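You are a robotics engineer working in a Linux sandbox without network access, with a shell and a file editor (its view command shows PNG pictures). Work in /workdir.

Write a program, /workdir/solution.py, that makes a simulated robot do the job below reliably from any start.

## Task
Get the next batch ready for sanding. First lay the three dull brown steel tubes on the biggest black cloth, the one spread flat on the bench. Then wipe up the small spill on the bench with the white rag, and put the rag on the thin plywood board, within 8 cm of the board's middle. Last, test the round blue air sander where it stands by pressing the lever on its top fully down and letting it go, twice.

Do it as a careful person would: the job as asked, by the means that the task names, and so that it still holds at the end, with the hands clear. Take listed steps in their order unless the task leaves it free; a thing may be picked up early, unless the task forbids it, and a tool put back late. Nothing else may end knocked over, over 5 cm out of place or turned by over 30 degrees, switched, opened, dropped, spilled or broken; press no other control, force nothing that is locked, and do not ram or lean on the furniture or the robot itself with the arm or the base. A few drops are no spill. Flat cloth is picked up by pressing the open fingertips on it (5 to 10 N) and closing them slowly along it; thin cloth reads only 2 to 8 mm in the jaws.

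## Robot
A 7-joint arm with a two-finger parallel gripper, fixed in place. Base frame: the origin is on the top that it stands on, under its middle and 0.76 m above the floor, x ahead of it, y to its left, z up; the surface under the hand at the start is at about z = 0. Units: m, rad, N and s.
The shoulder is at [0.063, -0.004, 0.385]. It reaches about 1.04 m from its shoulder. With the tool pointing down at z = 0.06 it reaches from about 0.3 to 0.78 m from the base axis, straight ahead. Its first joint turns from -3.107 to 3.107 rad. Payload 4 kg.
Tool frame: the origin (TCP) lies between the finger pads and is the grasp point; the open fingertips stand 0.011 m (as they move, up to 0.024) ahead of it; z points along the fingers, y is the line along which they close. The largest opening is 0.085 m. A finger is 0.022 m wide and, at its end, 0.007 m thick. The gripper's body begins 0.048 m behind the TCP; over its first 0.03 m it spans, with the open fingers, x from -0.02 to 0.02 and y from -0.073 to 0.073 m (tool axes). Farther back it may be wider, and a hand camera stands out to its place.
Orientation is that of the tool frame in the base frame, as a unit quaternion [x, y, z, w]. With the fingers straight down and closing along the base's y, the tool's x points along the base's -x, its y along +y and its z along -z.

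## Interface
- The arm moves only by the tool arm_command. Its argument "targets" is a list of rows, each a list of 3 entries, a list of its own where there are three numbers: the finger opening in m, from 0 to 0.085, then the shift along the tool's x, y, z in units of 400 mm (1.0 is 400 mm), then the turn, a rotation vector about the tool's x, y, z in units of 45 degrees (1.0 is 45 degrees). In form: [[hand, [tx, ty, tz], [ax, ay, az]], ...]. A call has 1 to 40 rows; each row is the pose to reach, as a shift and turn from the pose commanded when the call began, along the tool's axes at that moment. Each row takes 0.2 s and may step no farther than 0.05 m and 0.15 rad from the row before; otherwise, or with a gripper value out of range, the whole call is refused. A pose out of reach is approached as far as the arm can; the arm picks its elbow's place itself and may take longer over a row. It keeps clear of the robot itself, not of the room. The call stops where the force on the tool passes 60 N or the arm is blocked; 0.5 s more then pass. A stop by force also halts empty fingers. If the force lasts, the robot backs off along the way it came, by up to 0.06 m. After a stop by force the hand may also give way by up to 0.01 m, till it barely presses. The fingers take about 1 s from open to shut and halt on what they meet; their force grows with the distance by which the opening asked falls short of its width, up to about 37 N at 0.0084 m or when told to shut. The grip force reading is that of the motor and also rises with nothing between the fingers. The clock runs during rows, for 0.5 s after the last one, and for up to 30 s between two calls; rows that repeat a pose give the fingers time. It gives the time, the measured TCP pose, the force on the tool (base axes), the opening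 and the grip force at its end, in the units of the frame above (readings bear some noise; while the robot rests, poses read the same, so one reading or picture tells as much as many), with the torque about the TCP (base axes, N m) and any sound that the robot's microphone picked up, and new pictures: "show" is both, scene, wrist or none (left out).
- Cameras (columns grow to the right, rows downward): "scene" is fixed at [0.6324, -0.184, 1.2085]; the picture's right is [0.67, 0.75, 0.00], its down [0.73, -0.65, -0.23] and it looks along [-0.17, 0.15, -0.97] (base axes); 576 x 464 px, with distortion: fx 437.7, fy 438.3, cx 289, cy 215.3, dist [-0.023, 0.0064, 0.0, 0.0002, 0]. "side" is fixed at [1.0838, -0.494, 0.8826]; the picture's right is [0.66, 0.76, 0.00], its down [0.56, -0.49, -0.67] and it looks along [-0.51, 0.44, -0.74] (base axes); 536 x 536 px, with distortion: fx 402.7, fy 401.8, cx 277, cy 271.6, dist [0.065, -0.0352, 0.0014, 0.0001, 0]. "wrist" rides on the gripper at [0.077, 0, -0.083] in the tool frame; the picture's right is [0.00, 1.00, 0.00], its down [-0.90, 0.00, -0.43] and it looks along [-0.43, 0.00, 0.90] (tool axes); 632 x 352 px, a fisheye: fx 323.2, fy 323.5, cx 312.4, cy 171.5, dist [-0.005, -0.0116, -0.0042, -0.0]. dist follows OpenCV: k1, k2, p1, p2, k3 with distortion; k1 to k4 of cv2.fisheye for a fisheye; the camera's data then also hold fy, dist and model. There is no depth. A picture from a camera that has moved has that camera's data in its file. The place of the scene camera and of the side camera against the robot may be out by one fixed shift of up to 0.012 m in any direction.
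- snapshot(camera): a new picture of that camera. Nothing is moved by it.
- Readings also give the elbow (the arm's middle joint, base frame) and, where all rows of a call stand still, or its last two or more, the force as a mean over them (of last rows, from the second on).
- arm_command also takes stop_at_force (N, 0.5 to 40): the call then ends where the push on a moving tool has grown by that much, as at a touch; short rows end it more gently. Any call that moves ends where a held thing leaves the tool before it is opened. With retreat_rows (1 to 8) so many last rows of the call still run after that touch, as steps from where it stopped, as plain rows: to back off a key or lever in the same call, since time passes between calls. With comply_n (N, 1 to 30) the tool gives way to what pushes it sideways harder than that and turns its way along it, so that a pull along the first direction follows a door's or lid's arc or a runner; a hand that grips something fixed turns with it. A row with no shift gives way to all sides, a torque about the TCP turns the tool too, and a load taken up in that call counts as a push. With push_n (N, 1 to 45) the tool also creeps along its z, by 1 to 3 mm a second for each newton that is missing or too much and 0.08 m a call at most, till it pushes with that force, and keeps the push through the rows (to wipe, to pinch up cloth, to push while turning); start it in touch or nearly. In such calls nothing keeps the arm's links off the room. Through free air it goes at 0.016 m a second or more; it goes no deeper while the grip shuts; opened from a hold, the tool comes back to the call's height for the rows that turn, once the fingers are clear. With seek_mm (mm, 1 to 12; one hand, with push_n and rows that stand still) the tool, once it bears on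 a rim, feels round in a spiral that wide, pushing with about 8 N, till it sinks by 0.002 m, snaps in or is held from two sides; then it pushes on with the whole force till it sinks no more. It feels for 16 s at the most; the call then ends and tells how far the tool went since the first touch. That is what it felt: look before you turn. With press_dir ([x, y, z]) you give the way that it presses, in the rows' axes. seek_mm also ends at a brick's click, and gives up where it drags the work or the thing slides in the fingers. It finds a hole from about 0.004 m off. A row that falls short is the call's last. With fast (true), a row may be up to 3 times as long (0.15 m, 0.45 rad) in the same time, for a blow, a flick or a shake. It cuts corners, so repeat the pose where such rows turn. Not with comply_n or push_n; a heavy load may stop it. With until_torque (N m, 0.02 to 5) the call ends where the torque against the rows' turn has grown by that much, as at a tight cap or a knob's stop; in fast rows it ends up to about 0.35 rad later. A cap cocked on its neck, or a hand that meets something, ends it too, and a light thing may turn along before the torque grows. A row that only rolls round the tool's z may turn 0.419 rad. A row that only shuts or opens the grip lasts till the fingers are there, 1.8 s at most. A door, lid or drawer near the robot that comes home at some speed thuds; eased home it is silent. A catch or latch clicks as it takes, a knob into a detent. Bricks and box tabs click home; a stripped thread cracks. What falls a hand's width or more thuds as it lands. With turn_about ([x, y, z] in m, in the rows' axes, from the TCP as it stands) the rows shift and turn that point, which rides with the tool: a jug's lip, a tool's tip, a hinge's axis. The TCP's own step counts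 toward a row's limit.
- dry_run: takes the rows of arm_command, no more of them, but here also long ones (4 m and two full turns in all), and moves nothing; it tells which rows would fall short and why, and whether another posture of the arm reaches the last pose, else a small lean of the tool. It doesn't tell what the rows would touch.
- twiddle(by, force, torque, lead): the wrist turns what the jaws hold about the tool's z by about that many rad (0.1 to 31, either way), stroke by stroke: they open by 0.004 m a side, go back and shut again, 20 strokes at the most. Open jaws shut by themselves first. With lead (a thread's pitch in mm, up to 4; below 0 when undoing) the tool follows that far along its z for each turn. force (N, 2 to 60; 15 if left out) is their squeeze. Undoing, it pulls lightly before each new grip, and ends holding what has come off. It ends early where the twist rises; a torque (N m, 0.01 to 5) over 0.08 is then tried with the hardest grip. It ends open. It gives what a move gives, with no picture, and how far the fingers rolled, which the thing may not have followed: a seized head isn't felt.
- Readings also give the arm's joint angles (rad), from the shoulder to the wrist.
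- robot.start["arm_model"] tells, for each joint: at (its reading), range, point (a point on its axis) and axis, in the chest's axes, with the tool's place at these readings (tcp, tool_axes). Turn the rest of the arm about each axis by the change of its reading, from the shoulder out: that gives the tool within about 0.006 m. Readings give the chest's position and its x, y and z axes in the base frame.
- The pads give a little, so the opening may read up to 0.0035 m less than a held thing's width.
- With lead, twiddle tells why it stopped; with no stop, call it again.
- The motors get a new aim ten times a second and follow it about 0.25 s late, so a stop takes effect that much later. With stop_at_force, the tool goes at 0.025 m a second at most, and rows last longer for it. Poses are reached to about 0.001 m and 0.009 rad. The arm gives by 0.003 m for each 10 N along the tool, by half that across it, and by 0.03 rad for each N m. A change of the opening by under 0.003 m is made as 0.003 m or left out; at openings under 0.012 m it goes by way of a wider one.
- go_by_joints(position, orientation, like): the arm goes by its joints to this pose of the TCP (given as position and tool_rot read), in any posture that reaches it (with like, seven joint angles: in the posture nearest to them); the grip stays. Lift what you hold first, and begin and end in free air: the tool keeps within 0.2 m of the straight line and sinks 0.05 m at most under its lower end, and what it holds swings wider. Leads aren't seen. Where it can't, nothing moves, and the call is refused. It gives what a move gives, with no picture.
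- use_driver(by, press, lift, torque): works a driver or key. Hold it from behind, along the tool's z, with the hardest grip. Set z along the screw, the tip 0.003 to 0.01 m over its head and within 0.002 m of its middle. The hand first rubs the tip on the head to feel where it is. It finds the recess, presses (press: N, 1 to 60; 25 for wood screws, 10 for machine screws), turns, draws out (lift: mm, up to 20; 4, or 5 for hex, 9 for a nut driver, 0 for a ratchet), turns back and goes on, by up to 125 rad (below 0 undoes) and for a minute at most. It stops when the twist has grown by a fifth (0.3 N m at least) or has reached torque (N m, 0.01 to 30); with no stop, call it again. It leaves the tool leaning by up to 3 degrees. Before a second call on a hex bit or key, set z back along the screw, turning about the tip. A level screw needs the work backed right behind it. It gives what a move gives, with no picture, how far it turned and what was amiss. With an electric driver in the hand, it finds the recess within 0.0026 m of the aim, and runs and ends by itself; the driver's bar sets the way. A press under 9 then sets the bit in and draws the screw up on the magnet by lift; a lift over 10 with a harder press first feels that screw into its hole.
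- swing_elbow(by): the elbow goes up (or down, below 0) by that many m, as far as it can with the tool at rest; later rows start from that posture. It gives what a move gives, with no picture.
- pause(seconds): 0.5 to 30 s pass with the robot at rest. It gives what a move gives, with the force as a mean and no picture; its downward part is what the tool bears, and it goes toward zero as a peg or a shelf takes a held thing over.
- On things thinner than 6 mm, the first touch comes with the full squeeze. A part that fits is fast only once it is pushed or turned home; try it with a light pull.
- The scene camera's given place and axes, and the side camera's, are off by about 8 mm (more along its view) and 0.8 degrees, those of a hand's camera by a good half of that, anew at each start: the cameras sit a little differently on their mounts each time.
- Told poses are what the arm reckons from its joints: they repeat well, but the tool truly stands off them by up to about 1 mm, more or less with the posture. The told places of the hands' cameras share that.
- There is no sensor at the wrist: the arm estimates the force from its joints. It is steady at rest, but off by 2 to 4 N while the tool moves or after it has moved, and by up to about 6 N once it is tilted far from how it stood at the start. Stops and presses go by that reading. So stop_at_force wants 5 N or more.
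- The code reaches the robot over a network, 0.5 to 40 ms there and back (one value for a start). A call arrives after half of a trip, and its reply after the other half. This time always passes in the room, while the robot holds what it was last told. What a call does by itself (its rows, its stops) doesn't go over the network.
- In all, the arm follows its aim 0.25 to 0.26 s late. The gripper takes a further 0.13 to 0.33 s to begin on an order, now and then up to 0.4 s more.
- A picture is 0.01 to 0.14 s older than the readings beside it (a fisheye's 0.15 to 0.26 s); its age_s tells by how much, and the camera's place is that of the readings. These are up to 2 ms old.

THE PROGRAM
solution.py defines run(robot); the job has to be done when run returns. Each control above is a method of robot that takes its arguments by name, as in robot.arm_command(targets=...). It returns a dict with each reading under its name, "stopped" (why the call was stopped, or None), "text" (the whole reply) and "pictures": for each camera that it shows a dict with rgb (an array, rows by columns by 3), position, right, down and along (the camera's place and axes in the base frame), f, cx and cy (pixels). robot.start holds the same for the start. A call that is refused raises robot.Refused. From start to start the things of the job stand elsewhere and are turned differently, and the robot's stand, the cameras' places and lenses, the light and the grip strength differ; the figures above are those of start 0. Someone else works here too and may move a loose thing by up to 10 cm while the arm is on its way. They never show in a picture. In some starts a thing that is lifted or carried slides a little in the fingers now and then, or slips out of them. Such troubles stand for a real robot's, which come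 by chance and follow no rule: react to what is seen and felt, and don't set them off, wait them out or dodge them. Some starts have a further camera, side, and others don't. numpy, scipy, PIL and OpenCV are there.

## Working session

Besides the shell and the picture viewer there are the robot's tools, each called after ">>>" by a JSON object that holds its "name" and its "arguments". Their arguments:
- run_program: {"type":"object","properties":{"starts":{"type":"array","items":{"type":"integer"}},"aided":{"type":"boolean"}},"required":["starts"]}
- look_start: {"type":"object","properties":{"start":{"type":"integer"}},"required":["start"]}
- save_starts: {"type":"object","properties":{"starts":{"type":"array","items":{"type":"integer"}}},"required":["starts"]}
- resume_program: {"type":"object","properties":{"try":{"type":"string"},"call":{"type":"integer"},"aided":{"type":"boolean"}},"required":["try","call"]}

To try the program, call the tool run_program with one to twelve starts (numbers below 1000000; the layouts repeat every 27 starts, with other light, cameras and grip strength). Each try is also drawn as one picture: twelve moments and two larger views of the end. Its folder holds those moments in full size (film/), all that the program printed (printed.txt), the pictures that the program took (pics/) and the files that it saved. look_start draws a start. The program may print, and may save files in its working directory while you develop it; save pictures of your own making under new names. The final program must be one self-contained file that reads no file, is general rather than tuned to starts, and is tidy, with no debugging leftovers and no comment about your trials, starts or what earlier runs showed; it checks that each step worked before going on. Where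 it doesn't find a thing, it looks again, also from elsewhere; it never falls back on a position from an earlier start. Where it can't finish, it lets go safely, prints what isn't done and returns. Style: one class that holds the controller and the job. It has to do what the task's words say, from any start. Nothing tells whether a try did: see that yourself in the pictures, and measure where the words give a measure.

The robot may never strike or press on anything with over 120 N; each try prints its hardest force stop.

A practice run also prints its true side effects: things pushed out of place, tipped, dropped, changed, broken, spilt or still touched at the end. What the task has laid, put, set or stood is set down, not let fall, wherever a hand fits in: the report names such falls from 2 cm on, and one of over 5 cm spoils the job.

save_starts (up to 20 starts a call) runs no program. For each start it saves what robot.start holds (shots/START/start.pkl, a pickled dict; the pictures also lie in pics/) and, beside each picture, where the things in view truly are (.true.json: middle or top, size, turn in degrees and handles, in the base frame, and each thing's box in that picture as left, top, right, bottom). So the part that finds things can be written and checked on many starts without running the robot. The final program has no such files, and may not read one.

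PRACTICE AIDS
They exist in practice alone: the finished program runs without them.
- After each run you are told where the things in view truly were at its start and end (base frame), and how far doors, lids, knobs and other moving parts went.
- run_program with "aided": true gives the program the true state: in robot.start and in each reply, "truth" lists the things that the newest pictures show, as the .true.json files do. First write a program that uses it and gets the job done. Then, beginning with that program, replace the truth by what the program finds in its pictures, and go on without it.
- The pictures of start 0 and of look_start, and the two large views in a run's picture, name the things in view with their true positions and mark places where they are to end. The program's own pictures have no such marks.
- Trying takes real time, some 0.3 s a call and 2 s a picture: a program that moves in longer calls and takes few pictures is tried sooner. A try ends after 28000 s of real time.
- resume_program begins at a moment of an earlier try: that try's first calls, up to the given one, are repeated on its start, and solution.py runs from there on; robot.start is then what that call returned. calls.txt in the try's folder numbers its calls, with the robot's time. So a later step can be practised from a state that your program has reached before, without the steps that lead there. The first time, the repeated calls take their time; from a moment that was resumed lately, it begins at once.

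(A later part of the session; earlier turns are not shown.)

```bash
cd /workdir && cat dev/parts/c_find.py
```

```text
    # ------------------------------------------------------------------ finding things

    def colours(self, view):
        """The cells of a view that are pale, and those that have the colour of wood."""
        light, red, yellow, seen = self.from_above(view)
        bench = seen & (red > 4) & (yellow < 1.4 * red + 2) & (yellow > 0)
        level = np.median(light[bench]) if bench.sum() > 300 else 33.0
        bright = seen & (light > 1.2 * level + 5)
        pale = bright & (light > 1.25 * level + 9) & (np.abs(red) < 9) & (yellow > -17) & (yellow < 20)
        wood = bright & (yellow >= 20) & (yellow > 1.6 * red)
        return pale, wood

    @staticmethod
    def local_median(values, valid, size):
        """The median round each cell of values between 0 and 127, counting invalid cells as typical."""
        filled = np.where(valid, values, np.median(values[valid]) if valid.any() else 0.0)
        return cv2.medianBlur(np.clip(2 * filled, 0, 255).astype(np.uint8), size) / 2

    def describe(self, view, mask):
        """A patch of a view as a thing: its middle, its area and how well it is seen."""
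        rim = self.grown(mask, 0.02) & ~self.grown(mask, 0.008)
        centre = self.grid[mask].mean(axis=0)
        whole = self.from_above(view)[3][rim].mean()
        return {"centre": centre, "mask": mask, "rim": rim, "whole": whole, "area": mask.sum() * CELL ** 2,
                "radius": self.distance_to(~mask).max(),
                "score": whole ** 4 * np.sqrt(self.sharpness(view, centre))}

    def boards_in(self, view):
        """Broad patches of wood."""
        wood = self.without_specks(self.without_gaps(self.colours(view)[1], 0.006), 0.02)
        cores = self.patches(~self.grown(~wood, 0.052), 0.001, 0.03)
        return [self.describe(view, wood & self.grown(core, 0.078)) for core in cores]

    def rags_in(self, view):
        """Pale patches of a rag's size that lie on the bench and aren't striped like a pile of tubes."""
        light = self.from_above(view)[0]
        pale = ndimage.binary_fill_holes(self.without_gaps(self.colours(view)[0], 0.006))
        slopes = np.stack(np.gradient(light), axis=-1)
        found = []
        for mask in self.patches(self.without_specks(pale, 0.012), 0.014, 0.07):
            rag = self.describe(view, mask)
            inner = slopes[~self.grown(~mask, 0.012)]
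            weak, strong = np.linalg.eigvalsh(inner.T @ inner)
            if strong < 5 * weak and rag["whole"] > 0.55 and rag["radius"] > 0.035:
                found.append(rag)
        return found

    def spills_in(self, view):
        """Small, compact, orange-brown patches that stand alone on the bench."""
        light, red, yellow, seen = self.from_above(view)
        glow = light + yellow - 0.6 * red
        excess = glow - self.local_median(glow, seen, 41)
        found = []
        for mask in self.patches(self.without_specks(self.without_gaps(seen & (excess > 16), 0.006), 0.009), 0.0007, 0.007):
            hue = np.median(red[mask]) / max(np.median(yellow[mask]), 1.0)
            if not (0.33 < hue < 0.66 and np.median(yellow[mask]) > 18):
                continue
            spill = self.describe(view, mask)
            bench = (np.abs(excess) < 14) & (red > 0) & (glow < np.median(glow[mask]) - 14)
            if bench[spill["rim"]].mean() > 0.8 and spill["whole"] > 0.8 and spill["area"] < 9 * spill["radius"] ** 2:
                spill["score"] *= (np.interp(hue, [0.33, 0.43], [0.2, 1.0])
                                   * np.interp(spill["area"], [0.0007, 0.002, 0.004, 0.007], [0.3, 1.0, 1.0, 0.1]))
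                found.append(spill)
        return found

    def sanders_in(self, view):
        """Strongly blue patches of the size of the sander's skirt."""
        lab, seen = self.sample(view, self.grid, SANDER_SKIRT_HEIGHT)
        light, red, yellow = cv2.split(cv2.GaussianBlur(lab, (0, 0), 0.7))
        blue = seen & (yellow < -17) & (red < -0.35 * yellow) & (light > 18) & (light < 75)
        found = []
        for patch in self.patches(self.grown(self.without_specks(blue, 0.004), 0.02), 0.004, 0.04):
            sander = self.describe(view, self.hull(patch & blue))
            if 0.002 < sander["area"] < 0.02:
                sander["score"] *= np.interp(-np.median(yellow[patch & blue]), [18, 26], [0.1, 1.0])
                found.append(sander)
        return found

    def find(self, name, views, near=None):
        """The best sighting of a thing at the place on which most views agree, or None."""
        detect = {"board": self.boards_in, "rag": self.rags_in,
                  "spill": self.spills_in, "sander": self.sanders_in}[name]
        centre, radius = (SHOULDER[:2], 1.05) if near is None else (near, 0.22)
        sightings = [thing for view in views for thing in detect(view)
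                     if np.linalg.norm(thing["centre"] - centre) < radius]
        if not sightings:
            return None
        self.things[name] = max(sightings, key=lambda thing: thing["score"] + sum(
            other["score"] for other in sightings if np.linalg.norm(other["centre"] - thing["centre"]) < 0.05))
        return self.things[name]

    def vote(self, views, masks):
        """The cells that are marked in most of the views that show them."""
        weights = [self.from_above(view)[3] * self.sharpness(view, self.grid) for view in views]
        return sum(weight * (mask - 0.5) for weight, mask in zip(weights, masks)) > 0

    def find_cloth(self, views):
        """The broadest stretch of even blue-black on the bench; no cells if there is none."""
        smooth = [[cv2.medianBlur(cv2.blur(layer, (3, 3)), 5) for layer in self.from_above(view)[:3]] for view in views]
        seen = [self.from_above(view)[3] for view in views]
        for limit in np.arange(-7.0, 2.5, 1.0):
            dark = self.vote(views, [(light < 50) & (np.abs(red) < 7) & (yellow < limit) for light, red, yellow in smooth])
            depth = self.distance_to(~self.without_gaps(dark, 0.016))
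            if depth.max() > 0.14:
                break
        else:
            return np.zeros(MAP_SHAPE, bool)
        middle = self.grown(depth == depth.max(), 0.12)
        voters, masks = [], []
        for view, (light, red, yellow), shown in zip(views, smooth, seen):
            if shown[middle].mean() > 0.25:
                level, tint, cast = (np.median(layer[middle & shown]) for layer in (light, red, yellow))
                voters.append(view)
                masks.append((light > 0.55 * level) & (light < 1.45 * level) & (np.abs(red - tint) < 2.5)
                             & (np.abs(yellow - cast) < 2.8))
        cloth = self.without_specks(self.vote(voters, masks) & self.grown(middle, 0.37), 0.008)
        cloth = self.without_specks(self.without_gaps(cloth, 0.016), 0.04)
        return max(self.patches(cloth, 0.0, 9.0), key=lambda patch: patch[middle].sum(), default=cloth)

    def find_clutter(self, views):
        """Everything that is to be left alone and kept clear of."""
        clutter = self.vote(views, [self.without_gaps(np.logical_or(*self.colours(view)), 0.006) for view in views])
        for name in ("board", "rag", "spill"):
            clutter &= ~self.grown(self.mask_of(name), 0.016)
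        return self.without_specks(clutter, 0.016) | self.grown(self.mask_of("sander"), 0.02)

    def mask_of(self, name):
        return self.things[name]["mask"] if name in self.things else np.zeros(MAP_SHAPE, bool)

    def trace_tube(self, view, centre, angle, slack=0.006):
        """Follows a light core between dark edges near this line; a tube, if it has a tube's length."""
        along, across = np.arange(-0.36, 0.361, 0.002), np.arange(-0.04, 0.0405, 0.001)
        length, middle = round(TUBE_LENGTH / 0.002), len(across) // 2
        for attempt in range(3):
            axis, normal = self.heading(angle), self.heading(angle + np.pi / 2)
            lab, seen = self.sample(view, centre + along[:, None, None] * axis + across[:, None] * normal, TUBE_RADIUS)
            shade = cv2.blur(np.log(lab[..., 0] + 8), (3, 7))
            edges = ndimage.minimum_filter1d(shade, 4, axis=1)
            band = ndimage.uniform_filter1d(shade, 11, axis=1)
            core = shade - np.maximum(np.roll(edges, 6, axis=1), np.roll(edges, -7, axis=1))
            ground = np.minimum(np.roll(band, 14, axis=1), np.roll(band, -14, axis=1))
            against_pale = (ground - band - 0.2) * (ground > np.log(56))
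            strength = np.maximum(core, against_pale) * seen
            if attempt == 2:
                break
            offsets, slopes = self.combinations(*((np.arange(-slack, slack + 1e-4, 0.001), np.arange(-0.08, 0.081, 0.008))
                                                  if attempt == 0 else
                                                  (np.arange(-0.002, 0.0021, 0.0005), np.arange(-0.014, 0.015, 0.002))))
            rows = np.flatnonzero(np.abs(along) < (0.24 if attempt == 0 else TUBE_LENGTH / 2))[::3]
            columns = middle + (offsets[:, None] + slopes[:, None] * along[rows]) / 0.001
            level = ndimage.gaussian_filter1d(np.sqrt(np.clip(strength, 0, 1)), 1.5, axis=1)
            best = ndimage.map_coordinates(level, np.broadcast_arrays(rows, columns), order=1).sum(axis=1).argmax()
            line = np.clip(np.round(middle + (offsets[best] + slopes[best] * along) / 0.001), 0, 2 * middle).astype(int)
            rows = np.arange(len(along))
            evidence = (np.clip(strength[rows, line] / 0.16, 0, 1) - 0.5) * seen[rows, line]
            slide = along[(np.convolve(evidence, np.ones(length), "same") - np.abs(along)).argmax()]
            centre = centre + slide * axis + (offsets[best] + slopes[best] * slide) * normal
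            angle += np.arctan(slopes[best])
        present, shown = strength[:, middle - 2:middle + 3].max(axis=1) > 0.08, seen[:, middle]
        body = shown & (np.abs(along) < TUBE_LENGTH / 2 - 0.006)
        if body.sum() < 0.3 * length or present[body].mean() < 0.85:
            return None
        ends = [shown & (np.abs(side * along - TUBE_LENGTH / 2 - 0.04) < 0.028) for side in (-1, 1)]
        overrun = [present[end].mean() for end in ends if end.sum() > 4]
        _, red, yellow = np.median(lab[body, middle], axis=0)
        sides = np.median(np.linalg.norm((lab[body, middle + 13] - lab[body, middle - 13]) * [0.5, 1, 1], axis=1))
        score = (body.sum() / length * (0.4 + 0.3 * len(overrun)) * (1 - 0.85 * np.mean(overrun or [0]))
                 * np.interp(yellow, [0.5, 4, 15, 22], [0, 1, 1, 0]) * np.interp(red, [-2, 1, 9, 14], [0, 1, 1, 0])
                 * np.interp(np.median(strength[body, middle]), [0.08, 0.35], [0.2, 1])
                 * np.interp(present[body].mean(), [0.85, 0.97], [0.3, 1]) * np.interp(sides, [4, 9], [1, 0.6]))
        if score < 0.15:
            return None
        return {"centre": centre, "angle": angle, "score": score, "weight": score ** 2 * self.sharpness(view, centre)}

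    def sight_along_tube(self, view, tube, slack):
        """Corrects a tube's place from close by, as the band that changes most across; None if it isn't there."""
        along, across = np.arange(-0.28, 0.281, 0.002), np.arange(-0.06, 0.0601, 0.0005)
        axis, normal = self.heading(tube["angle"]), self.heading(tube["angle"] + np.pi / 2)
        places = tube["centre"] + along[:, None, None] * axis + across[:, None] * normal
        lab, seen = self.sample(view, places, TUBE_RADIUS)
        looks = cv2.GaussianBlur(np.dstack([np.log(lab[..., 0] + 8), 0.02 * lab[..., 1:]]), (0, 0), 1.2)
        change = np.sqrt(np.minimum(np.linalg.norm(np.gradient(looks, axis=1), axis=-1), 0.06))
        band = ndimage.uniform_filter1d(np.where(seen, change, 0.08), 31, axis=1)
        seen = ndimage.minimum_filter1d(seen, 31, axis=1)
        strength = (band - np.minimum(np.roll(band, 40, axis=1), np.roll(band, -40, axis=1))) * seen
        body = np.flatnonzero((np.abs(along) < TUBE_LENGTH / 2) & seen[:, len(across) // 2])
        if len(body) < 30:
            return None
        lever = along - along[body].mean()
        offsets, slopes = self.combinations(np.arange(-slack, slack + 1e-4, 0.0005), np.linspace(-6, 6, 31) * slack)
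        columns = (offsets[:, None] + slopes[:, None] * lever - across[0]) / 0.0005
        values = ndimage.map_coordinates(strength, np.broadcast_arrays(np.arange(len(along)), columns), order=1)
        best = np.argmax(values[:, body].sum(axis=1) * (1 - 0.3 * np.abs(slopes)))
        level = np.percentile(values[best, body], 30)
        if level < 0.06 or abs(offsets[best]) > slack - 0.0004:
            return None
        shown = ndimage.map_coordinates(seen, [np.arange(len(along)), columns[best]], order=0)
        evidence = (np.clip(values[best] / level, 0, 1) - 0.5) * shown
        cover = np.convolve(evidence, np.ones(round(TUBE_LENGTH / 0.002) + 1), "same")
        row = np.argmax(cover - 50 * np.abs(along))
        return {"centre": tube["centre"] + along[row] * axis + (offsets[best] + slopes[best] * lever[row]) * normal,
                "angle": tube["angle"] + slopes[best]}

    def tubes_in(self, view):
        """The dull tubes that a view shows."""
        shown = self.grid[self.from_above(view)[3]]
        if not len(shown):
            return []
        cell = 0.0025
        places = np.stack(np.meshgrid(*(np.arange(low, high, cell) for low, high in zip(shown.min(0), shown.max(0))),
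                                      indexing="ij"), axis=-1)
        lab, _ = self.sample(view, places, TUBE_RADIUS)
        shade = np.clip(110 * np.log((lab[..., 0] + 8) / 12), 0, 255).astype(np.uint8)
        lines = cv2.createLineSegmentDetector().detect(shade)[0]
        lines = [] if lines is None else list(places[0, 0] + cell * lines.reshape(-1, 2, 2)[..., ::-1])
        lines += [self.along_tube(tube["centre"], tube["angle"], 2) for tube in self.tubes]
        allowed = self.from_above(view)[3] & ~self.grown(self.clutter, 0.012)
        tubes = []
        for start, end in sorted(lines, key=lambda line: -np.linalg.norm(line[1] - line[0])):
            points = np.linspace(start, end, 7)
            if np.linalg.norm(end - start) < 0.06:
                break
            if self.lookup(allowed, points).mean() < 0.6 \
                    or any(self.distance_to_tube(points, tube).max() < 0.012 for tube in tubes):
                continue
            tube = self.trace_tube(view, points[3], self.angle_of(end - start), slack=0.009)
            if tube and all(self.tube_gap(tube, other) > 0.008 for other in tubes):
                tubes.append(tube)
        return tubes

    def tube_gap(self, tube, other):
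        """How far one sighting of a tube lies from another."""
        return np.median(self.distance_to_tube(self.along_tube(tube["centre"], tube["angle"]), other))

    def shows(self, view, tube):
        return self.lookup(self.from_above(view)[3], self.along_tube(tube["centre"], tube["angle"])).mean() > 0.75

    def update_tubes(self, views):
        """Replaces what is known of the tubes by what these views agree on; hidden ones are kept."""
        sightings = [dict(tube, views={k}) for k, view in enumerate(views) for tube in self.tubes_in(view)]
        merged = []
        for sighting in sorted(sightings, key=lambda tube: -tube["weight"]):
            same = [tube for tube in merged
                    if not tube["views"] & sighting["views"] and self.tube_gap(sighting, tube) < 0.025]
            if same:
                tube = min(same, key=lambda tube: self.tube_gap(sighting, tube))
                tube["views"] |= sighting["views"]
                tube["score"] += sighting["score"]
            else:
                merged.append(sighting)
        tubes = []
        for tube in merged:
            tube["score"] /= 0.5 + sum(k in tube["views"] or self.shows(view, tube) for k, view in enumerate(views))
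            known = [old["score"] for old in self.tubes if self.tube_gap(tube, old) < 0.025]
            tube["score"] = max([tube["score"]] + known)
            if tube["score"] > 0.22 and self.radius_of(tube["centre"]) < 1.15:
                tubes.append(tube)
        self.tubes = tubes + [old for old in self.tubes if not any(self.shows(view, old) for view in views)
                              and all(self.tube_gap(old, tube) >= 0.025 for tube in tubes)]

    def find_lever_pad(self, view, near):
        """The middle of the pale square pad on the sander's lever, or None."""
        cell = 0.001
        places = near + cell * (np.moveaxis(np.indices((261, 261)), 0, -1) - 130)
        lab, seen = self.sample(view, places, LEVER_PAD_HEIGHT)
        light, red, yellow = cv2.split(cv2.GaussianBlur(lab, (0, 0), 1.0))
        blue = seen & (yellow < -15) & (red < -0.35 * yellow)
        if blue.sum() * cell ** 2 < 0.0003:
            return None
        grey = light * (seen & (np.abs(red) < 8) & (np.abs(yellow) < 13))
        plateau = cv2.erode(grey, cv2.getStructuringElement(cv2.MORPH_ELLIPSE, (29, 29)))
        plateau[ndimage.distance_transform_edt(~ndimage.binary_opening(blue, iterations=2)) * cell > 0.07] = 0
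        if plateau.max() < 45:
            return None
        patch = max(self.patches(grey > 0.85 * plateau.max(), 0.0, 1.0, cell), key=lambda part: plateau[part].max())
        depth = ndimage.distance_transform_edt(patch) * cell
        return places[depth > depth.max() - 0.002].mean(axis=0) if 0.014 < depth.max() < 0.028 else None

    def find_smears(self, view, place):
        """The wet spots that a view shows on the bare bench around this place."""
        offsets = SMEAR_CELL * (np.moveaxis(np.indices((181, 181)), 0, -1) - 90)
        radius = np.linalg.norm(offsets, axis=-1)
        lab, seen = self.sample(view, place + offsets, 0.0)
        light, red, yellow = cv2.split(cv2.GaussianBlur(lab, (0, 0), 0.8))
        pale = self.without_specks(self.colours(view)[0], 0.016)
        things = self.clutter | self.mask_of("board") | self.hull(self.cloth) | pale
        bare = ndimage.binary_erosion(seen, iterations=4) & (self.lookup(self.distance_to(things), place + offsets) > 0.022)
        if not bare.any():
            return np.empty((0, 2))
        glow = light + yellow - 0.6 * red
        ground = self.local_median(glow, bare, 61)
        wet = np.zeros_like(bare)
        for spot in self.patches(glow > ground + 9, 2e-5, 1.0, SMEAR_CELL):
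            if bare[spot].mean() > 0.7:
                wet |= spot & (radius < 0.14)
        return (place + offsets)[wet]

    def refit_board(self, views):
        """Fits the board's known outline to what shows of it beside the rag and the arm."""
        board = self.things["board"]
        evidence = np.zeros(MAP_SHAPE)
        for view in views:
            pale, wood = self.colours(view)
            shown = self.from_above(view)[3] & ~self.grown(self.without_gaps(pale, 0.03), 0.004)
            evidence += shown * np.where(wood & ~self.clutter, 1.0, -1.0) * self.sharpness(view, board["centre"])
        evidence = np.tanh(2 * evidence).astype(np.float32)
        shape = self.grid[::2, ::2][board["mask"][::2, ::2]] - board["centre"]
        best = np.zeros(3)
        for reach, turn, count in ((0.12, 0.6, 13), (0.016, 0.08, 9)):
            moves = best + np.stack(self.combinations(*(np.linspace(-r, r, count) for r in (reach, reach, turn))), axis=-1)
            points = board["centre"] + moves[:, None, :2] + self.turned(shape, moves[:, 2])
            fit = self.lookup(evidence, points).mean(axis=1) - np.linalg.norm(moves * [0.6, 0.6, 0.05], axis=1)
            best, outline = moves[fit.argmax()], points[fit.argmax()]
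        mask = np.zeros(MAP_SHAPE, bool)
        mask[tuple(np.clip(np.round((outline - MAP_ORIGIN) / CELL), 0, np.subtract(MAP_SHAPE, 1)).astype(int).T)] = True
        support = self.lookup(evidence, outline)
        if np.linalg.norm(best[:2]) > 0.012 and (support > 0.3).mean() > 0.2 and (support < -0.3).mean() < 0.15:
            self.things["board"] = dict(board, centre=board["centre"] + best[:2], mask=self.hull(mask))
```

```bash
cd /workdir && cat dev/parts/d_move.py dev/parts/e_tubes.py
```

```text
    # ------------------------------------------------------------------ moving

    def measured_pose(self):
        return np.array(self.reading["position"], float), Rotation.from_quat(self.reading["tool_rot"])

    @staticmethod
    def tip_ahead(opening):
        """How far the fingertips stand ahead of the TCP: they swing on links as they close."""
        return np.sqrt(0.0572 ** 2 - (opening / 2 - 0.006) ** 2) - 0.033

    def tip_drop(self, axes, opening):
        """How far the lowest corner of the fingertips lies under the TCP, given the tool's axes."""
        extent = [FINGER_WIDTH / 2, opening / 2 + FINGER_THICKNESS, self.tip_ahead(opening)]
        return np.abs(axes[..., 2, :]) @ extent

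    @staticmethod
    def wrist_distance(pos, pointing):
        return np.linalg.norm(pos - HAND_LENGTH * pointing - SHOULDER, axis=-1)

    def allows(self, pos, rot):
        """Whether the arm reaches a pose with its hand clear of the bench and of its own stand."""
        hand = pos + rot.apply(HAND_OUTLINE)
        outside = np.maximum(PLATE[0] * [1, 1, -1] - hand, hand - PLATE[1])
        return (WRIST_RANGE[0] < self.wrist_distance(pos, rot.apply(UP)) < WRIST_RANGE[1] + 0.003
                and abs(self.to_polar(pos, rot)[5]) < ROLL_LIMIT
                and hand[:, 2].min() > 0.008
                and np.linalg.norm(np.maximum(outside, 0), axis=1).min() > 0.018
                and self.radius_of(hand).min() > 0.09
                and np.linalg.norm(hand[:, :2] - MAST, axis=1).min() > 0.08)

    def to_polar(self, pos, rot):
        """A pose as the arm sees it: azimuth, radius, height, the tool's two leans and its roll."""
        azimuth = self.angle_of(pos - SHOULDER)
        local = self.yaw(-azimuth) * rot
        pointing = local.apply(UP)
        axis = np.cross(pointing, UP)
        size = np.linalg.norm(axis)
        lean = axis / max(size, 1e-9) * np.arctan2(size, -pointing[2])
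        roll = (Rotation.from_rotvec(-lean) * local * DOWN.inv()).as_rotvec()[2]
        return np.array([azimuth, self.radius_of(pos), pos[2], lean[0], -lean[1], roll])

    def from_polar(self, polar):
        azimuth, radius, height, sideways, outward, roll = polar
        return (self.at_height(SHOULDER[:2] + radius * self.heading(azimuth), height),
                self.yaw(azimuth) * Rotation.from_rotvec([sideways, -outward, 0.0]) * self.yaw(roll) * DOWN)

    def hand_yaw(self):
        polar = self.to_polar(self.pos, self.rot)
        return polar[0] + polar[5]

    def tips_at(self, place, height, yaw, reserve=0.035):
        """The pose that has the shut fingertips here, leaning as little as the arm's reach allows."""
        azimuth, radius = self.angle_of(place - SHOULDER[:2]), self.radius_of(place)
        for outward in np.arange(np.interp(radius, [0.22, 0.42], [-0.36, 0.0]), 1.2, 0.02):
            rot = self.from_polar([azimuth, radius, height, 0.0, outward, yaw - azimuth])[1]
            pos = self.at_height(place, height) - self.tip_ahead(0.0) * rot.apply(UP)
            if self.wrist_distance(pos, rot.apply(UP)) < WRIST_RANGE[1] - reserve:
                break
        return pos, rot

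    def viewpoint(self, place, distance):
        """A pose from which the hand camera looks down on a place."""
        azimuth, radius = self.angle_of(place - SHOULDER[:2]), self.radius_of(place)
        for outward in np.arange(np.interp(radius, [0.1, 0.3, 0.6], [-0.3, 0.05, 0.3]), 1.3, 0.03):
            rot = self.from_polar([azimuth, radius, 0.0, 0.0, outward, 0.0])[1]
            pos = self.at_height(place, 0.0) - rot.apply(distance * np.array([-0.35, 0.0, 0.937]) + [0.077, 0.0, -0.083])
            if self.wrist_distance(pos, rot.apply(UP)) < WRIST_RANGE[1] - 0.035:
                break
        return pos, rot

    def route(self, corners, step=0.045):
        """The rows of a way through polar poses, swinging round the base."""
        poses = []
        for start, end in zip(corners, corners[1:]):
            count = 1
            while True:
                leg = [self.from_polar(polar) for polar in np.linspace(start, end, count + 1)]
                excess = max(max(np.linalg.norm(b[0] - a[0]) / step, (a[1].inv() * b[1]).magnitude() / 0.14)
                             for a, b in zip(leg, leg[1:]))
                excess = max(excess, np.abs(end - start).max() / count / 0.2)
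                if excess <= 1:
                    break
                count = int(np.ceil(count * excess))
            poses += leg[1:]
        return poses

    def send(self, poses, opening=None, **options):
        """Moves through these poses, a row each; False if the arm stopped or fell short."""
        openings = np.broadcast_to(self.opening if opening is None else opening, len(poses))
        for first in range(0, len(poses), 40):
            part = list(zip(poses, openings))[first:first + 40]
            back = self.rot.inv()
            rows = [[float(width), (back.apply(pos - self.pos) / 0.4).tolist(),
                     ((back * rot).as_rotvec() / (np.pi / 4)).tolist()] for (pos, rot), width in part]
            self.reading = self.robot.arm_command(targets=rows, **options)
            (self.pos, self.rot), self.opening = part[-1]
            pos, rot = self.measured_pose()
            cut_short = bool(self.reading["stopped"]) or "out of reach" in self.reading["text"]
            unloaded = np.linalg.norm(self.reading["wrist_force"]) < 5
            if cut_short or "push_n" in options or (unloaded and np.linalg.norm(pos - self.pos) > 0.002):
                self.pos = pos
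            if (cut_short or unloaded) and (rot * self.rot.inv()).magnitude() > 0.02:
                self.rot = rot
            if cut_short:
                return False
        return True

    def glide(self, pos, step=0.03, rest=0, **options):
        """Moves in a straight line, and stays there for some rows."""
        count = max(1, int(np.ceil(np.linalg.norm(pos - self.pos) / step)))
        points = list(np.linspace(self.pos, pos, count + 1)[1:]) + [pos] * rest
        return self.send([(point, self.rot) for point in points], **options)

    def touch(self, pos):
        """Feels its way towards a position; True if it met something."""
        self.glide(pos, step=0.004, stop_at_force=TOUCH_FORCE)
        return bool(self.reading["stopped"])

    def set_opening(self, opening):
        return self.send([(self.pos, self.rot)] * 2, opening)

    def travel(self, pos, rot, opening=None):
        """Backs out of where the hand is, goes to a pose over everything on the bench, and settles."""
        start, end = self.to_polar(self.pos, self.rot), self.to_polar(pos, rot)
        leaving = [start]
        if self.pos[2] < 0.09:
            leaving.append(self.to_polar(self.pos - 0.03 * self.rot.apply(UP) + 0.03 * UP, self.rot))
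        corners = [leaving[-1]]
        if np.linalg.norm((pos - self.pos)[:2]) > 0.12:
            for polar in (leaving[-1], end):
                if polar[2] < TRAVEL_HEIGHT - 0.02:
                    corners.append(np.r_[polar[0], polar[1] - 0.1 * max(polar[4], 0), TRAVEL_HEIGHT, polar[3:]])
        out, way = self.route(leaving, 0.03), self.route(corners + [end]) + [(pos, rot)]
        opening = self.opening if opening is None else opening
        arrived = self.send(out + way, [self.opening] * len(out) + [opening] * len(way))
        joints = self.reading["joint angles"]
        twisted = joints[5] < 0 or abs(joints[2]) > 1.5 or abs(joints[4]) > 2.0
        if not self.reading["stopped"] and (twisted or not arrived) and min(self.pos[2], pos[2]) > 0.17:
            return self.change_posture(pos, rot) or arrived
        return arrived

    def change_posture(self, pos, rot):
        """Goes to a pose by the joints, in the plain elbow-up posture."""
        polar = self.to_polar(pos, rot)
        try:
            self.reading = self.robot.go_by_joints(position=pos.tolist(), orientation=rot.as_quat().tolist(),
                                                   like=[float(polar[0]), 0.4, 0.0, 1.8, 0.0, 0.9, float(polar[5])])
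        except self.robot.Refused:
            return False
        self.pos, self.rot = self.measured_pose() if self.reading["stopped"] else (pos, rot)
        return not self.reading["stopped"]

    # ------------------------------------------------------------------ looking

    def picture(self, camera):
        return self.robot.snapshot(camera=camera)["pictures"][camera]

    def hand_view(self):
        return self.as_view("wrist", self.picture("wrist"))

    def all_views(self):
        return [self.as_view(name, self.picture(name)) for name in self.camera_shift]

    def survey(self, stops):
        """Views of every camera with the hand over places given by their azimuth and radius."""
        if self.angle_of(self.pos - SHOULDER) > 0:
            stops = stops[::-1]
        views = []
        for azimuth, radius in stops:
            self.travel(*self.viewpoint(SHOULDER[:2] + radius * self.heading(azimuth), 0.58), WIDE_OPEN)
            views += self.all_views()
        return views

    def map_bench(self):
        """Looks the bench over, calibrates the cameras and finds the things of the job."""
        first = [self.as_view(name, picture) for name, picture in self.robot.start["pictures"].items()]
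        views = self.survey(FIRST_SURVEY)
        self.calibrate_hand_camera([view for view in first + views if view["name"] == "wrist"])
        for name in self.camera_shift.keys() - {"wrist"}:
            self.calibrate_fixed_camera(name, views)
        self.take_stock(views)
        if len(self.things) < 4 or len(self.tubes) < TUBE_COUNT or not self.cloth.any():
            self.take_stock(views + self.survey(WIDE_SURVEY))

    def take_stock(self, views):
        for name in ("board", "rag", "spill", "sander"):
            self.find(name, views)
        self.cloth = self.find_cloth(views)
        self.clutter = self.find_clutter(views)
        self.update_tubes(views)

    def inspect(self, name, distance):
        """Takes a close look at a thing, and searches for it if it is no longer there."""
        for _ in range(3):
            if name in self.things:
                place = self.things[name]["centre"]
                self.travel(*self.viewpoint(place, distance), WIDE_OPEN)
                thing = self.find(name, [self.hand_view()], near=place)
                if thing and (thing["whole"] > 0.95 or np.linalg.norm(thing["centre"] - place) < 0.03):
                    return thing
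                if thing or self.find(name, self.all_views(), near=place):
                    continue
            if not self.find(name, self.survey(WIDE_SURVEY)):
                return None
        return self.things.get(name)

    # ------------------------------------------------------------------ the tubes

    def free_cloth(self):
        """A map layer of how deep each cell lies inside the bare part of the cloth."""
        return self.distance_to(~self.cloth | self.clutter | self.grown(self.mask_of("rag"), 0.012))

    def on_cloth(self, tube):
        return self.lookup(self.free_cloth(), self.along_tube(tube["centre"], tube["angle"])).min() > 0.01

    def room_at(self, points, tubes):
        """The distance from these places to the nearest thing on the bench."""
        things = self.clutter | self.mask_of("board") | self.mask_of("rag") | self.mask_of("spill")
        return np.min([self.lookup(self.distance_to(things), points)]
                      + [self.distance_to_tube(points, tube) - TUBE_RADIUS for tube in tubes], axis=0)

    def grasp_pose(self, tube, offset, flip, pitch, bank):
        """The pose of the hand shut on a tube, pitched along it and banked round it, tips just off the bench."""
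        frame = self.yaw(tube["angle"]) * Rotation.from_rotvec(np.multiply.outer(bank, [1.0, 0.0, 0.0]))
        rot = frame * Rotation.from_rotvec(np.multiply.outer(pitch, [0.0, 1.0, 0.0])) * self.yaw(flip) * DOWN
        point = self.at_height(tube["centre"] + np.multiply.outer(offset, self.heading(tube["angle"])), TUBE_RADIUS)
        pos = point - (self.tip_ahead(2 * TUBE_RADIUS) - 0.005) * rot.apply(UP)
        upward = frame.apply(UP)
        rise = (self.tip_drop(rot.as_matrix(), 2 * TUBE_RADIUS) - pos[..., 2]) / upward[..., 2]
        return pos + rise[..., None] * upward, rot

    def plan_grasp(self, tube, like=None):
        """The best grasp of a tube: upright, in its middle and with room for the fingers, as far as can be."""
        offset, flip, pitch, bank = self.combinations(
            np.linspace(-0.135, 0.135, 19), [0.0, np.pi], np.radians(np.arange(-52, 53, 4)), np.radians(np.arange(-14, 15, 2)))
        pos, rot = self.grasp_pose(tube, offset, flip, pitch, bank)
        reach = self.wrist_distance(pos, rot.apply(UP))
        along, across = self.combinations([-0.012, 0.0, 0.012], [-0.023, -0.014, 0.014, 0.023])
        spots = np.unique(offset)
        fingers = (tube["centre"] + (spots[:, None] + along)[..., None] * self.heading(tube["angle"])
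                   + across[:, None] * self.heading(tube["angle"] + np.pi / 2))
        room = self.room_at(fingers, [other for other in self.tubes if other is not tube]).min(axis=1)
        spot_cost = np.interp(room, [-0.006, 0.003, 0.012], [6.0, 1.0, 0.0]) + 1.5 * self.lookup(self.cloth, fingers).max(axis=1)
        for miss in self.missed_grasps:
            spot_cost += 0.8 * (np.linalg.norm(fingers.mean(axis=1) - miss, axis=1) < 0.02)
        roll = self.wrap(tube["angle"] + flip - self.angle_of(pos - SHOULDER))
        cost = (np.interp(offset, spots, spot_cost) + 10 * np.abs(offset) + np.abs(pitch) + 5 * np.abs(bank) + 25 * bank ** 2
                + 0.2 * np.abs(roll) + 0.1 * (rot * self.rot.inv()).magnitude() + 5 * np.maximum(0.36 - reach, 0))
        if like is not None:
            cost += 10 * (flip != like[1]) + 10 * np.maximum(np.abs(offset - like[0]) - 0.03, 0)
        reachable = np.flatnonzero((reach > WRIST_RANGE[0] + 0.01) & (reach < WRIST_RANGE[1]))
        for k in reachable[np.argsort(cost[reachable])][:1500]:
            if self.allows(pos[k], rot[k]):
                firm = abs(bank[k]) < 0.16 and abs(offset[k]) < np.interp(abs(pitch[k]), [0.25, 0.6], [0.07, 0.02])
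                return {"shape": (offset[k], flip[k], pitch[k], bank[k]), "pos": pos[k], "rot": rot[k], "firm": firm}
        return None

    def correct_tube(self, tube, slack):
        """Takes a look at the tube under the hand and notes its place; False if it isn't there."""
        line = self.sight_along_tube(self.hand_view(), tube, slack)
        tube.update(line or {})
        return line is not None

    def approach_tube(self, tube, grasp):
        """Brings the hand just over a tube, looking again on the way; the corrected grasp, or None."""
        self.travel(grasp["pos"] - 0.13 * grasp["rot"].apply(UP) + 0.04 * UP, grasp["rot"], WIDE_OPEN)
        if not self.correct_tube(tube, 0.016):
            return None
        grasp = self.plan_grasp(tube, grasp["shape"])
        if grasp is None:
            return None
        self.travel(grasp["pos"] - 0.04 * grasp["rot"].apply(UP), grasp["rot"], TUBE_OPENING)
        if not self.correct_tube(tube, 0.009):
            return None
        grasp["pos"], grasp["rot"] = self.grasp_pose(tube, *grasp["shape"])
        return grasp

    def rake_tube(self, tube):
        """Sets the shut fingertips down behind a tube that lies too far out to grasp, and draws it in."""
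        points = self.along_tube(tube["centre"], tube["angle"], 33)[5:-5]
        spot = points[np.argmin(self.radius_of(points) + 0.25 * np.linalg.norm(points - tube["centre"], axis=1))]
        azimuth = self.angle_of(spot - SHOULDER[:2])
        self.travel(*self.viewpoint(spot, 0.3), WIDE_OPEN)
        if not self.correct_tube(tube, 0.016):
            return
        axis, outward = self.heading(tube["angle"]), self.heading(tube["angle"] + np.pi / 2)
        outward *= np.sign(outward @ self.heading(azimuth))
        behind = tube["centre"] + ((spot - tube["centre"]) @ axis) * axis + RAKE_GAP * outward
        pos, rot = self.tips_at(behind, 0.0, azimuth, reserve=0.0)
        pos[2] = self.tip_drop(rot.as_matrix(), 0.0)
        if not self.allows(pos, rot) or not self.travel(pos + 0.025 * UP - 0.02 * rot.apply(UP), rot, 0.0):
            return
        self.glide(pos + 0.012 * UP)
        self.touch(pos - 0.004 * UP)
        draw = np.clip(self.radius_of(spot) - 0.785, 0.03, 0.14)
        self.glide(self.at_height(self.pos, self.reading["position"][2] + 0.0005))
        start = self.pos
        self.glide(start - self.at_height((draw + 0.008) * outward, 0.0), step=0.005, stop_at_force=8.0)
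        tube["centre"] = tube["centre"] + (self.pos - start)[:2] + 0.008 * outward
        self.glide(self.pos + self.at_height(0.006 * outward, 0.035))

    def holds_tube(self):
        return 0.007 < self.reading["width"] < 0.018

    def grip_tube(self, grasp):
        """Feels for the bench on both sides of the tube and shuts the fingers just over it."""
        rot, pointing = grasp["rot"], grasp["rot"].apply(UP)
        axes = rot.as_matrix()

        def lowest(opening):
            return grasp["pos"] + pointing * (self.tip_drop(axes, opening) - grasp["pos"][2]) / pointing[2]

        floor = lowest(TUBE_OPENING)
        self.send(self.route([self.to_polar(self.pos, self.rot), self.to_polar(floor - 0.018 * pointing, rot)], 0.015))
        self.touch(floor + 0.005 * pointing)
        felt = self.measured_pose()[0][2] - floor[2]
        if felt > 0.0045:
            return False
        lift = (max(felt, -0.002) + np.interp(abs(axes[2, 1]), [0.1, 0.35], [0.0012, -0.0008])) * UP
        openings = [0.024, 0.02, 0.016, 0.016, 0.0, 0.0, 0.0]
        self.send([(lowest(max(opening, 2 * TUBE_RADIUS)) + lift, rot) for opening in openings], openings)
        return self.holds_tube()

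    def places_on_cloth(self):
        """Places for a tube well inside the bare cloth, beside those that lie there; the best first."""
        depth = self.free_cloth()
        centres = self.grid[::3, ::3][depth[::3, ::3] > 0.04]
        index, angle = self.combinations(np.arange(len(centres)), np.radians(np.arange(0, 180, 10)))
        points = self.along_tube(centres[index], angle, 9)
        margin = self.lookup(depth, points).min(axis=1)
        middle = np.average(self.grid.reshape(-1, 2), axis=0, weights=depth.ravel() ** 3)
        cost = -np.minimum(margin, 0.08) + 0.4 * np.linalg.norm(centres[index] - middle, axis=1)
        usable = margin > 0.025
        for tube in self.tubes:
            usable &= self.distance_to_tube(points, tube).min(axis=1) > 0.042
            if self.on_cloth(tube):
                cost += 0.1 * np.abs(self.wrap(angle - tube["angle"], np.pi))
        return [(centres[index[k]], angle[k]) for k in np.argsort(cost) if usable[k]]

    def places_in_easy_reach(self, tube):
        """Free places near a tube at which the hand can take it upright; the best first."""
        dx, dy, turn = self.combinations(*[np.arange(-0.32, 0.321, 0.02)] * 2, np.radians(np.arange(-45, 46, 15)))
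        shift = np.stack([dx, dy], axis=-1)
        centre, angle = tube["centre"] + shift, tube["angle"] + turn
        points = self.along_tube(centre, angle)
        room = self.room_at(points, self.tubes).min(axis=1)
        passage = self.room_at(self.along_tube(centre - shift / 2, angle - turn / 2), self.tubes).min(axis=1)
        radius = self.radius_of(centre)
        cost = (np.hypot(dx, dy) + 0.12 * np.abs(turn) + 0.4 * self.lookup(self.grown(self.cloth, 0.02), points).mean(axis=1)
                + 20 * np.maximum(0.035 - room, 0) + 20 * np.maximum(0.015 - passage, 0)
                + 4 * np.maximum(radius - 0.70, 0) + 4 * np.maximum(0.38 - radius, 0))
        return [(centre[k], angle[k]) for k in np.argsort(cost)]

    def plan_carry(self, tube, places, lift):
        """The rows that take the held tube, low over the bench, to the first of these places with a clear way."""
        foot = np.linalg.norm(self.grid - FOOT, axis=-1) < FOOT_RADIUS
        room = self.distance_to(self.clutter | foot)
        held = self.rot.inv().apply(self.at_height(self.along_tube(tube["centre"], tube["angle"]), TUBE_RADIUS) - self.pos)
        here = self.to_polar(self.pos, self.rot)
        start = here + [0.0, -0.15 * lift * (here[1] > 0.68), lift, 0.0, 0.0, 0.0]
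        for centre, angle in places[:6] + places[6:600:25]:
            ways = []
            for turn in (angle - tube["angle"], angle - tube["angle"] + np.pi):
                pos = self.at_height(centre, lift) + self.yaw(turn).apply(self.pos - self.at_height(tube["centre"], 0.0))
                if not self.allows(pos, self.yaw(turn) * self.rot):
                    continue
                end = self.to_polar(pos, self.yaw(turn) * self.rot)
                middle = np.clip(start[1], 0.42, 0.62)
                for corners in ([start, end], [start, np.r_[start[0], middle, start[2:]], np.r_[end[0], middle, end[2:]], end]):
                    way = self.route(corners, 0.025)
                    if all(self.allows(p, r) and self.lookup(room, p + r.apply(held)).min() > 0.012 for p, r in way[1:]):
                        ways.append(way)
                        break
            if ways:
                return self.route([here, start], 0.012) + min(ways, key=len)
        return None

    def move_tube(self, tube):
        """Lays a tube on the cloth, or, where it can't be held firmly, first brings it into easy reach."""
        grasp = self.plan_grasp(tube)
        if grasp is None:
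            self.rake_tube(tube)
            return
        grasp = self.approach_tube(tube, grasp)
        if grasp is None:
            return
        if not self.grip_tube(grasp):
            self.missed_grasps.append(grasp["pos"][:2] + 0.02 * grasp["rot"].apply(UP)[:2])
            self.set_opening(TUBE_OPENING)
            return
        self.tubes = [other for other in self.tubes if other is not tube]
        start, start_rot = self.pos, self.rot
        way = ((grasp["firm"] and self.plan_carry(tube, self.places_on_cloth(), TUBE_LIFT))
               or self.plan_carry(tube, self.places_in_easy_reach(tube), TUBE_DRAG_LIFT))
        if way:
            self.send(way)
        if self.holds_tube():
            self.touch(self.at_height(self.pos, start[2] - 0.005))
        self.send([(self.pos, self.rot)] * 3, [0.017, TUBE_OPENING, TUBE_OPENING])
        turn = self.rot * start_rot.inv()
        tube["angle"] += turn.as_rotvec()[2]
        tube["centre"] = (self.pos + turn.apply(self.at_height(tube["centre"], 0.0) - start))[:2]
        self.tubes.append(tube)

    def lay_tubes(self):
        """Brings tube after tube onto the cloth, till three are seen lying on it."""
        searches = 0
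        for _ in range(14):
            waiting = sorted((tube for tube in self.tubes if not self.on_cloth(tube)), key=lambda tube: -tube["score"])
            missing = TUBE_COUNT - (len(self.tubes) - len(waiting))
            if missing <= 0 or not self.cloth.any():
                break
            if waiting:
                tube = min(waiting[:missing], key=lambda tube: abs(self.radius_of(tube["centre"]) - 0.5))
                self.move_tube(tube)
                self.look_for_tubes(tube["centre"])
            elif searches < 2:
                searches += 1
                self.update_tubes(self.survey(WIDE_SURVEY))
        return sum(self.on_cloth(tube) for tube in self.tubes) >= TUBE_COUNT

    def look_for_tubes(self, place):
        self.travel(*self.viewpoint(place, 0.45), WIDE_OPEN)
        self.update_tubes(self.all_views())
```

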